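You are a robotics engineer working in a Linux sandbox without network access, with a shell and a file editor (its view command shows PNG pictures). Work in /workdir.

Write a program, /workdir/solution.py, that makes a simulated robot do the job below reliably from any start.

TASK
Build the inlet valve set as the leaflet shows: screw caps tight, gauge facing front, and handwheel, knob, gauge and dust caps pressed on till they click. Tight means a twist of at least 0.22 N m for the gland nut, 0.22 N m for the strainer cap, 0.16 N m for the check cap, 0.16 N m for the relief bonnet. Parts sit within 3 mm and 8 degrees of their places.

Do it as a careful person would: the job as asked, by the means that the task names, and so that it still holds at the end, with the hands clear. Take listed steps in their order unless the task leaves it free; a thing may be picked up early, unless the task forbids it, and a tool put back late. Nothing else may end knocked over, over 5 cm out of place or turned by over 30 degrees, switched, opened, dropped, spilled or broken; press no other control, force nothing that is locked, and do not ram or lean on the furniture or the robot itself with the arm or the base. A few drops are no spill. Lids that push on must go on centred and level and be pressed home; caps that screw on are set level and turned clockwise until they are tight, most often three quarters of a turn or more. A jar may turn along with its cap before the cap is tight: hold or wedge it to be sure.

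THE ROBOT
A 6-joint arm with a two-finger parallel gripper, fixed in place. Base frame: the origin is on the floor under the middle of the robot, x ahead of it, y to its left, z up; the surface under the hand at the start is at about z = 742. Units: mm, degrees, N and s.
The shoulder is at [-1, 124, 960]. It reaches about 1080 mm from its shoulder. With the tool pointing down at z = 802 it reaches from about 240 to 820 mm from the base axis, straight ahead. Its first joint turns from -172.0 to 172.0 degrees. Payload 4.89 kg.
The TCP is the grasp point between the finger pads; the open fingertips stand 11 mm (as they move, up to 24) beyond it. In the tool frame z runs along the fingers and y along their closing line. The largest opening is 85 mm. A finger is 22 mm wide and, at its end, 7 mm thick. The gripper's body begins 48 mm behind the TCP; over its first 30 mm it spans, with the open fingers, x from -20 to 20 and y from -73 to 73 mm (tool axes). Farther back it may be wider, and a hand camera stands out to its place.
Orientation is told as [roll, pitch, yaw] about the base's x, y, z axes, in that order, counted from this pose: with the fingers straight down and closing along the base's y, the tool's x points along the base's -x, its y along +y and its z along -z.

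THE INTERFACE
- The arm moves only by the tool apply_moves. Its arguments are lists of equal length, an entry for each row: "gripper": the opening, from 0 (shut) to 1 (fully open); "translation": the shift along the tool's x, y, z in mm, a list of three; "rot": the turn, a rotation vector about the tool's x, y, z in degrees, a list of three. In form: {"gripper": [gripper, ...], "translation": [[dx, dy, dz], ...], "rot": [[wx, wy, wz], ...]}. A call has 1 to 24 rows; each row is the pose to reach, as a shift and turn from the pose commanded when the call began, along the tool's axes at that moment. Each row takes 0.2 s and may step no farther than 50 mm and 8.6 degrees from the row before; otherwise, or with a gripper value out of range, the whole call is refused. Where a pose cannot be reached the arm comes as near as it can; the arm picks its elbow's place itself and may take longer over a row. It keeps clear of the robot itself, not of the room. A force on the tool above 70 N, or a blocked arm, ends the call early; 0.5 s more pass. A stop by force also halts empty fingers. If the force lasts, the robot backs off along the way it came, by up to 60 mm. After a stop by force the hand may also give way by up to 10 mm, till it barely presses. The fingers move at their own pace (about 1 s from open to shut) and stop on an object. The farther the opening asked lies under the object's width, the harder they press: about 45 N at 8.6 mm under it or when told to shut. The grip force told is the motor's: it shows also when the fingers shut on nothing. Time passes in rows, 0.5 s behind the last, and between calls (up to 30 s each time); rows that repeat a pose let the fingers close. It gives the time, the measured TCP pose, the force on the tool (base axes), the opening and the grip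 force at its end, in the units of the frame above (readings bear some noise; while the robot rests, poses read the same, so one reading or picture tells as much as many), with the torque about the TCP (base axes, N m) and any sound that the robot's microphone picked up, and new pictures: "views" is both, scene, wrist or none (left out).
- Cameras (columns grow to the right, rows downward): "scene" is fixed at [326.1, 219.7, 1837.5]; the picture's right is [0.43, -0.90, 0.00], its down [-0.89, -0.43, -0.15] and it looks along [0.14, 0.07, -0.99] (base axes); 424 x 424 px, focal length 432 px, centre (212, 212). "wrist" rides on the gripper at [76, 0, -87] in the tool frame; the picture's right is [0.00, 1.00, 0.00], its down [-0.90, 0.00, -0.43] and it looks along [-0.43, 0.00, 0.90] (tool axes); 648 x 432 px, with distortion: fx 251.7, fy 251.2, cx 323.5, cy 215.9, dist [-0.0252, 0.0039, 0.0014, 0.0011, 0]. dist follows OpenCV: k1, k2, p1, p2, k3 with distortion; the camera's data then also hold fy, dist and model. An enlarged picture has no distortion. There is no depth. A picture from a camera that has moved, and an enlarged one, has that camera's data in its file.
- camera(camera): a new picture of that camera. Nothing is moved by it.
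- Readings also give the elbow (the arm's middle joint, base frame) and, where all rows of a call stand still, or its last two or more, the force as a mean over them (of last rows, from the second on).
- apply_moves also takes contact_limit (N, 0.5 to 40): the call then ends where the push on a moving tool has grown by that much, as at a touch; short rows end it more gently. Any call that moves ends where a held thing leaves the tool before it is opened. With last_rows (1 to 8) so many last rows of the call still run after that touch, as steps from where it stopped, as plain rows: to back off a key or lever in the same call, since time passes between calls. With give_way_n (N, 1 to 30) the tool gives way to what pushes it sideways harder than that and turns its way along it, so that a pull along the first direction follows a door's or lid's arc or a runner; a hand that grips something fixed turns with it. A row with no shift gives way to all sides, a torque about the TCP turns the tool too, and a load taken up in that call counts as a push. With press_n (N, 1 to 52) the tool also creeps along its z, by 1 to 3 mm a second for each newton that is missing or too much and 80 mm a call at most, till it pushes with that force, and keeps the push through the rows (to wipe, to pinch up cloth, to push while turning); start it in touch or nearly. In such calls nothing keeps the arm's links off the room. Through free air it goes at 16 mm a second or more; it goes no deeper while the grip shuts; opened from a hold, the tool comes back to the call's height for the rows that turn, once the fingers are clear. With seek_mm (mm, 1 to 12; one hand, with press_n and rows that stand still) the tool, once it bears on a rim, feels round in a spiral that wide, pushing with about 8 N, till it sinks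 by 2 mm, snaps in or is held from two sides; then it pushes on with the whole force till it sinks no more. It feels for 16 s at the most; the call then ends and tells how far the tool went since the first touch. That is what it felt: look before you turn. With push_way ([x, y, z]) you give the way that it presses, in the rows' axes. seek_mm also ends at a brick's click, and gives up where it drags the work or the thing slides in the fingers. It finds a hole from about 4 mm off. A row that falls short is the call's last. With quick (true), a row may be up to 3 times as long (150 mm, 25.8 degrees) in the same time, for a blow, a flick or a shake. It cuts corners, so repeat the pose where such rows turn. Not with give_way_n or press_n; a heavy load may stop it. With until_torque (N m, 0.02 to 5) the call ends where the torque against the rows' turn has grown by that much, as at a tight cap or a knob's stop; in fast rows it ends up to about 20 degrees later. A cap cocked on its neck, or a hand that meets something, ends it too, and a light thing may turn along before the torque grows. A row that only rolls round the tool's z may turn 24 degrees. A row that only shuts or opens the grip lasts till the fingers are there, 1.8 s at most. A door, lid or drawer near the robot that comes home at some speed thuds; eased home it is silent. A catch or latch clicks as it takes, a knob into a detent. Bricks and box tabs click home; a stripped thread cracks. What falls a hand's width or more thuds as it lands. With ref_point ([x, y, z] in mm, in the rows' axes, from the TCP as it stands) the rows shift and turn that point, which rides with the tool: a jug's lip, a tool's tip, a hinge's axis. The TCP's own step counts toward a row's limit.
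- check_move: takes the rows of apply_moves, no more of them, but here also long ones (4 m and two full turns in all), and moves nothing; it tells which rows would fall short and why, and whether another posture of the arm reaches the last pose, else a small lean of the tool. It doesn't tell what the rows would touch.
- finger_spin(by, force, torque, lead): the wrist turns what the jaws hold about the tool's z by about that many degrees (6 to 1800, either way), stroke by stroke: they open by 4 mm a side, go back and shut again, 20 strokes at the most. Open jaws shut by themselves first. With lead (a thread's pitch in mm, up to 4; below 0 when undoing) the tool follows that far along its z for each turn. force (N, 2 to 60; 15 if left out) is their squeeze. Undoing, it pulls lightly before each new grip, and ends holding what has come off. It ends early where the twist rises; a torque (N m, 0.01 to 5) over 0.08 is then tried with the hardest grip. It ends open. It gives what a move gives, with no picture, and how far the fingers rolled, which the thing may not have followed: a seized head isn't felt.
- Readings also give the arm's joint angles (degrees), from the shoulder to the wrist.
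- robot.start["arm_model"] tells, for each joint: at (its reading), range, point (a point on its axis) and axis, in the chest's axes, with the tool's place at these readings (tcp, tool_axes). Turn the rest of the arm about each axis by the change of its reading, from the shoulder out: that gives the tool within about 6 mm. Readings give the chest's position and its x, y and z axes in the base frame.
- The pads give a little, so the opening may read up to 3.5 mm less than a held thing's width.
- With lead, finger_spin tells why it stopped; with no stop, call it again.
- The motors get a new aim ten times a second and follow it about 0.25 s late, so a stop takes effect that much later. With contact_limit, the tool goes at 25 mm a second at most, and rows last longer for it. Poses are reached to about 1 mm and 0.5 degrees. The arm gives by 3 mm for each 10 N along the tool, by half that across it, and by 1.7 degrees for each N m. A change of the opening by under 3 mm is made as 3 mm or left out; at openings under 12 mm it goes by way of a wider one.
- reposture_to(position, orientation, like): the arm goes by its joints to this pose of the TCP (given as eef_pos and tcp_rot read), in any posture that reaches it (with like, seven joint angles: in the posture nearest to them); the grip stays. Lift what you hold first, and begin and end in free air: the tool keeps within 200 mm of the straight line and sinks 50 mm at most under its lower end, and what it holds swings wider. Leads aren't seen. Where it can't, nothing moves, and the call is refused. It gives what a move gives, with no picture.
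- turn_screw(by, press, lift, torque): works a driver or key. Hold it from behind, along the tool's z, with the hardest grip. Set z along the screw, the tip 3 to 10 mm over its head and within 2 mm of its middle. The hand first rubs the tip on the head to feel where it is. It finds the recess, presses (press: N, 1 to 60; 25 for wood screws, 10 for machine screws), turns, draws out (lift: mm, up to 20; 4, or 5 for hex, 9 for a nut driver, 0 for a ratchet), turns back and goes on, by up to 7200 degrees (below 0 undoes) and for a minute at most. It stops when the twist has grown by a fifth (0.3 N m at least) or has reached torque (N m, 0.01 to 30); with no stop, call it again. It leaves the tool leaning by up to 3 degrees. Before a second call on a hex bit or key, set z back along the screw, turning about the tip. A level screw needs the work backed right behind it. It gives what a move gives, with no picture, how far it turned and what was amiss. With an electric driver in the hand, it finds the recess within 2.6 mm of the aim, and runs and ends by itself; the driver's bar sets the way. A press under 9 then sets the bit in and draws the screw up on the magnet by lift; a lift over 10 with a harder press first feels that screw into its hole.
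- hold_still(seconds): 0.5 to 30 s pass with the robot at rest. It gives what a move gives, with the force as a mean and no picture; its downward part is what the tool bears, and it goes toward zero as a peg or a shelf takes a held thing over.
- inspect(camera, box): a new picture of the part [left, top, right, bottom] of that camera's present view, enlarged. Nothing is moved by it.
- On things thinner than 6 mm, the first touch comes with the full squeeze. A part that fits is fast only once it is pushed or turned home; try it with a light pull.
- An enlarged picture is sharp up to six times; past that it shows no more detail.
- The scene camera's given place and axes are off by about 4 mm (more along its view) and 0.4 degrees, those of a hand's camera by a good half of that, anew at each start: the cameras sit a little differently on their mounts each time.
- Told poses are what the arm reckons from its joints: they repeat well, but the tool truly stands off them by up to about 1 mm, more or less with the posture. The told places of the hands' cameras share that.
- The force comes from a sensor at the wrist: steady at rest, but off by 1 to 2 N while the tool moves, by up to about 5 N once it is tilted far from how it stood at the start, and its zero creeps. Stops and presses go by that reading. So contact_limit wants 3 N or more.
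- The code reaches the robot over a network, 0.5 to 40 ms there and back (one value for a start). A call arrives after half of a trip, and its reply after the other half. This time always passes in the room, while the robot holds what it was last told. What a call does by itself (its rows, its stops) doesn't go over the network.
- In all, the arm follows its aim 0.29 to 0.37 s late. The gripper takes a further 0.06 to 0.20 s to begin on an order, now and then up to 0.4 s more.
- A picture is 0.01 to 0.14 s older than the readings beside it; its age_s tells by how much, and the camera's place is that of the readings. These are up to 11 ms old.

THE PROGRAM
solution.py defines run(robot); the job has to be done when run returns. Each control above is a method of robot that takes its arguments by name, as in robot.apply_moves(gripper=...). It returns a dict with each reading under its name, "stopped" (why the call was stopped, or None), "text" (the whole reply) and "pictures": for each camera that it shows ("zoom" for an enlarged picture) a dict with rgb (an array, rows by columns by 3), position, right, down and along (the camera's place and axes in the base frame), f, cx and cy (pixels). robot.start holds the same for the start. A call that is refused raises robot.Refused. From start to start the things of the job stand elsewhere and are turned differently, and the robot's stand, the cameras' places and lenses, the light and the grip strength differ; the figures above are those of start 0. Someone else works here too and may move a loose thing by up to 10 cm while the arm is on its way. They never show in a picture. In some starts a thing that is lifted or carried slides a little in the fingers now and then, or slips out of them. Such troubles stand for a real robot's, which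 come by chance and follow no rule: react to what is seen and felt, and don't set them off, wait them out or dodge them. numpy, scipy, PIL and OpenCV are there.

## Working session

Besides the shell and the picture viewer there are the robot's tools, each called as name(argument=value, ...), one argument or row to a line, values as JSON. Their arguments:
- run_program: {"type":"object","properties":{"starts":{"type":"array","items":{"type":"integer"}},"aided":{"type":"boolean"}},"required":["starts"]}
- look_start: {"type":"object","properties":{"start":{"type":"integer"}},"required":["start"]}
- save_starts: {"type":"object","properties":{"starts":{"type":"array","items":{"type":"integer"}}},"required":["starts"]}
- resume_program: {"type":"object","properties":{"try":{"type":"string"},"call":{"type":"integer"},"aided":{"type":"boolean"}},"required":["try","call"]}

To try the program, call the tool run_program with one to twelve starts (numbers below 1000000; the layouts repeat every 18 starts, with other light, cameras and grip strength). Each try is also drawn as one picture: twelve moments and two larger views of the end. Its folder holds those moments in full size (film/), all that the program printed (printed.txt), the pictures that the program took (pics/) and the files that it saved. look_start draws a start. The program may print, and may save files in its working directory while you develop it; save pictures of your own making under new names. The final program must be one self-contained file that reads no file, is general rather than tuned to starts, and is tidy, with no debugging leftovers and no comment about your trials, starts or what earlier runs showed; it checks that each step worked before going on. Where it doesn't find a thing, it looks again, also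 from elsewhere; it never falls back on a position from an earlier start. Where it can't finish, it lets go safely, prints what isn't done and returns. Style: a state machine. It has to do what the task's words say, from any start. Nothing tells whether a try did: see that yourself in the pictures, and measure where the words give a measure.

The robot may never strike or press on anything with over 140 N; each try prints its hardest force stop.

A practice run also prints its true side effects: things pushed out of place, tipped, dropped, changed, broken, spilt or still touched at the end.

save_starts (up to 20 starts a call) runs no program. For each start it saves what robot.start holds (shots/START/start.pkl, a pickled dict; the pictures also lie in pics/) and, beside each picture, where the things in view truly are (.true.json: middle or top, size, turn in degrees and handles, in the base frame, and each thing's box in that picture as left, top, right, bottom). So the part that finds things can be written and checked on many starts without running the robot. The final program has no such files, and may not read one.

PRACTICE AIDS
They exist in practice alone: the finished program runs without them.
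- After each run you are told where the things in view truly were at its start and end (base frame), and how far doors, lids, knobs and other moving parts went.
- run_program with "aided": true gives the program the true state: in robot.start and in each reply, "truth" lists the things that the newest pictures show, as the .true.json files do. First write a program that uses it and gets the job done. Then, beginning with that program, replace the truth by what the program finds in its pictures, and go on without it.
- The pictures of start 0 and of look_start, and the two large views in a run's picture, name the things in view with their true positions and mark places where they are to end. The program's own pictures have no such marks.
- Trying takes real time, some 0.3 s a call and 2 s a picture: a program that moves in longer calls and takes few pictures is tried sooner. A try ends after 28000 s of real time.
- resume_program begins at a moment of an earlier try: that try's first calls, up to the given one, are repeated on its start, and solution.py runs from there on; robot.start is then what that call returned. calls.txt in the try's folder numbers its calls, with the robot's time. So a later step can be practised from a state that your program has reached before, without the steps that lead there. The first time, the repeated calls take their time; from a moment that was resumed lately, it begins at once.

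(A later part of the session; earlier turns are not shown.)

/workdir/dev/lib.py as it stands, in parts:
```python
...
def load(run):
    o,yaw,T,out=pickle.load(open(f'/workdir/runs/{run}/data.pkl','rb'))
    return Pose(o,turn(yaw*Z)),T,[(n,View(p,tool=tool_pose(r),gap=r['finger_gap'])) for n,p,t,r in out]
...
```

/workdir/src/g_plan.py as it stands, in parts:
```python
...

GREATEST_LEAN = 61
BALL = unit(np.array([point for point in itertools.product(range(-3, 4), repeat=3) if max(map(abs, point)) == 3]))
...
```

```bash
cd /workdir && ls runs/003_start0/pics runs/004_start0/pics | tr '\n' ' '; cat dev/t_find.py; ./py - <<'EOF'
import pickle
s=pickle.load(open('shots/0/start.pkl','rb'))
print(s['text']); print(s['arm_model'])
EOF
```

```text
runs/003_start0/pics: 000_scene.json 000_scene.png 000_wrist.json 000_wrist.png 001_scene.json 001_scene.png 001_wrist.json 001_wrist.png 002_zoom.json 002_zoom.png 003_zoom.json 003_zoom.png 004_zoom.json 004_zoom.png 005_zoom.json 005_zoom.png  runs/004_start0/pics: 000_scene.json 000_scene.png 000_wrist.json 000_wrist.png 001_scene.json 001_scene.png 001_wrist.json 001_wrist.png 003_zoom.json 003_zoom.png 004_zoom.json 004_zoom.png 005_zoom.json 005_zoom.png 006_zoom.json 006_zoom.png 007_zoom.json 007_zoom.png 008_zoom.json 008_zoom.png 009_zoom.json 009_zoom.png 010_zoom.json 010_zoom.png 011_zoom.json 011_zoom.png from dev.lib import *
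from multiprocessing import Pool
cv2.setNumThreads(1)
def one(i):
    res={}
    B,V,ter,cast=setup(i); T=data(i,'things')[0][1]
    if not any(t['name']=='pressure gauge' for t in T): T.append(dict(name='pressure gauge',centre=B([345,150,42.5]),tilt=0))
    close=sys.argv[1]=='close'; F=Finder(V,ter,cast)
    if close: cl=data(i,'close')
    for p in leaflet():
        nm=TRUE.get(p.name,p.name)
        if p.name=='gauge seal' or nm=='dust cap': continue
        if close:
            vs=[(v,e[0]) for v,e in cl if e[0]['name']==nm][:2]
            if not vs: continue
            F=Finder([v for v,t in vs],ter,cast); c=np.array(vs[0][1]['centre']); c[2]=ter.height(c); c=F.candidates(p,[c])
        else: c=F.candidates(p,F.spots(p))
        def ok(pose):
            a=angle_between(pose.axis,Z); return any(t['name']==nm and length(pose(p.shape.middle)-t['centre'])<(2.5 if close else 4) and (abs(a-t['tilt'])<(4 if close else 12) or p.reversible and abs(180-a-t['tilt'])<4) for t in T) and (p.shape.round or pose.R[:,0]@B.R[:,0]>.99)
        def on(pose): return any(length(pose(p.shape.middle)-t['centre'])<30 for t in T)
        g=[x[0] for x in c if ok(x[1])]+[0]; b=[x[0] for x in c if not ok(x[1]) and on(x[1])]+[0]; f=[x[0] for x in c if not on(x[1])]+[0]
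        res[p.name]=(g[0],max(b[0],f[0]))
    return res
R=Pool(2).map(one,STARTS)
for k in R[0]: print('%-16s'%k,' '.join('%3d/%3d'%tuple(100*np.array(r[k]))+('!' if r[k][0]<r[k][1]+.03 else ' ') for r in R if k in r))
time: 0.0
eef_pos: [350.9, 292.6, 1111.8]
tcp_rot: [-0.1, 0.0, -0.1]
ft_force: [0.0, 0.0, 0.0]
ft_torque: [0.0, 0.0, 0.0]
finger_gap: 85.2
grasp_force: 0.2
joint angles: [26.2, -13.7, 0.0, 106.5, 92.7, 90.0, 26.3]
elbow: [-33.9, -38.1, 1373.1]
chest position: [0.2, 0.1, 960.1]
chest axes: [[1.0, 0.0, 0.0], [0.0, 1.0, 0.0], [0.0, 0.0, 1.0]]
{'at': [26.21, -13.73, 0.0, 106.5, 92.69, 90.03, 26.27], 'range': [[-170.0, 170.0], [-95.0, 112.0], [0.0, 0.0], [2.0, 164.0], [-66.0, 273.0], [-170.0, 170.0], [-175.0, 175.0]], 'point': [[60.0, 0.0, 0.0], [-1.0, 123.8, 0.0], [-1.0, 123.8, 0.0], [-33.6, -38.3, 412.8], [317.7, 134.7, 393.9], [261.6, 248.6, 393.9], [351.2, 292.7, 293.8]], 'axis': [[0.0, 0.0, 1.0], [-0.4417, 0.8971, 0.0], [0.0, 0.0, 0.0], [-0.4417, 0.8971, 0.0], [0.4417, -0.8971, 0.0], [-0.8971, -0.4417, 0.0012], [-0.0008, -0.001, -1.0]], 'slides': [False, False, False, False, False, False, False], 'tcp': [351.1, 292.5, 151.8], 'tool_axes': [[-1.0, 0.0009, 0.0008], [0.0009, 1.0, -0.001], [-0.0008, -0.001, -1.0]]}
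```

```bash
cd /workdir && ls runs/010_start1 runs/010_start1/film; sed -i 's/^GREATEST_LEAN = 61/GREATEST_LEAN = 68/' src/g_plan.py && ./py dev/t_plan.py 18 26 30 33 | grep -v "lean 0/0 yaw 0/0"
```

```text
runs/010_start1:
calls.txt
film
film.png
log.pkl
pics
printed.txt
solution.py

runs/010_start1/film:
00_312s.png
01_313s.png
02_348s.png
03_369s.png
04_441s.png
05_508s.png
06_623s.png
07_646s.png
08_741s.png
09_780s.png
10_867s.png
11_894s.png
start 18 0
  relief piston   at [370. -90.  -1.] ax [-0.07 -0.99 -0.16] lean 1/1 yaw -4/26 merit 7 w 21/35 hold [20.  0.  1.] cl 7/12 dest [289.  68.  12.] 6.1s
  relief piston   at [289.  68.  12.] ax [ 0.43 -0.89 -0.16] lean 44/55 yaw 26/45 merit 15 w 8/22 hold [20.  0. 34.] cl 12/12 dest [285.  60.   0.] 1.4s
  tap spindle     at [ -60. -101.    2.] ax [-0.01 -0.98 -0.22] lean 2/2 yaw -1/-74 merit 21 w 10/24 hold [21.  0. 29.] cl 12/12 dest [-21.  22.  14.] 2.6s
  tap spindle     at [-21.  22.  14.] ax [-0.94 -0.27 -0.22] lean 53/50 yaw 106/-15 merit 12 w 10/24 hold [20.  0. 43.] cl 12/12 dest [-132.  155.   56.] 0.4s
  check spring    at [-164.  290.   36.] ax [ 0.31 -0.95  0.  ] lean 42/50 yaw -149/-30 merit 17 w 13/27 hold [10.  0. 36.] cl 2/12 dest [-210.   60.    0.] 2.6s
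  relief bonnet   at [ 296. -155.   10.] ax [ 0.85  0.52 -0.13] lean 48/50 yaw -59/15 merit 23 w 30/44 hold [12.  0. 42.] cl 12/12 dest [300.  60.   0.] 2.8s
  blue dust cap   at [-344.   74.    1.] ax [0. 0. 1.] lean 0/0 yaw 0/15 merit 0 w 26/40 hold [ 0.  0. 29.] cl 12/2 dest [-99. 109.  43.] 0.1s
start 26 8
  tap spindle     at [-408.   96.    2.] ax [-0.97 -0.09 -0.22] lean 2/2 yaw 95/3 merit 21 w 10/24 hold [21.  0. 29.] cl 12/12 dest [-284.  -10.   14.] 2.5s
  tap spindle     at [-284.  -10.   14.] ax [-0.05  0.98 -0.22] lean 53/50 yaw 3/-45 merit 12 w 10/24 hold [20.  0. 43.] cl 7/12 dest [-132.  155.   56.] 0.3s
  relief bonnet   at [ 35. -99.   8.] ax [0.71 0.68 0.16] lean 41/40 yaw -46/-120 merit 21 w 30/44 hold [12.  0. 47.] cl 12/12 dest [-15. -30.   0.] 1.6s
start 30 12
  check poppet    at [-374.  -96.    1.] ax [-0.02 -0.96 -0.28] lean 1/1 yaw -1/-37 merit 22 w 8/22 hold [21.  0. 18.] cl 12/12 dest [-290.   13.   13.] 3.0s
  check poppet    at [-290.   13.   13.] ax [-0.58 -0.76 -0.28] lean 61/45 yaw 143/-45 merit 12 w 8/22 hold [19.  0. 34.] cl 12/12 dest [-285.   15.    0.] 1.1s
  relief piston   at [328. -91.  -1.] ax [-0.05 -0.99 -0.16] lean 44/55 yaw -3/15 merit 15 w 8/22 hold [20.  0. 34.] cl 12/12 dest [255. -30.   0.] 1.3s
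  relief bonnet   at [ 191. -114.   10.] ax [-0.99 -0.1  -0.13] lean 48/50 yaw 96/60 merit 23 w 30/44 hold [12.  0. 42.] cl 12/12 dest [45. 30.  0.] 1.6s
start 33 15
  check poppet    at [-400.   95.   -1.] ax [-1.    0.04  0.  ] lean 10/6 yaw 87/-26 merit 22 w 8/22 hold [20.  0. 19.] cl 12/12 dest [-307.   15.   13.] 2.5s
  check poppet    at [-307.   15.   13.] ax [ 0.42  0.87 -0.28] lean 1/1 yaw -26/-26 merit 22 w 8/22 hold [21.  0. 18.] cl 12/12 dest [-307.    0.   13.] 2.6s
  check poppet    at [-307.    0.   13.] ax [ 0.42  0.87 -0.28] lean 61/45 yaw -26/90 merit 12 w 8/22 hold [19.  0. 34.] cl 0/12 dest [-300.   -0.    0.] 1.9s
  relief bonnet   at [190. -17.  21.] ax [-0.82 -0.56 -0.11] lean 47/50 yaw -56/0 merit 23 w 30/44 hold [12.  0. 42.] cl 12/12 dest [ 45. -30.   0.] 2.1s
```

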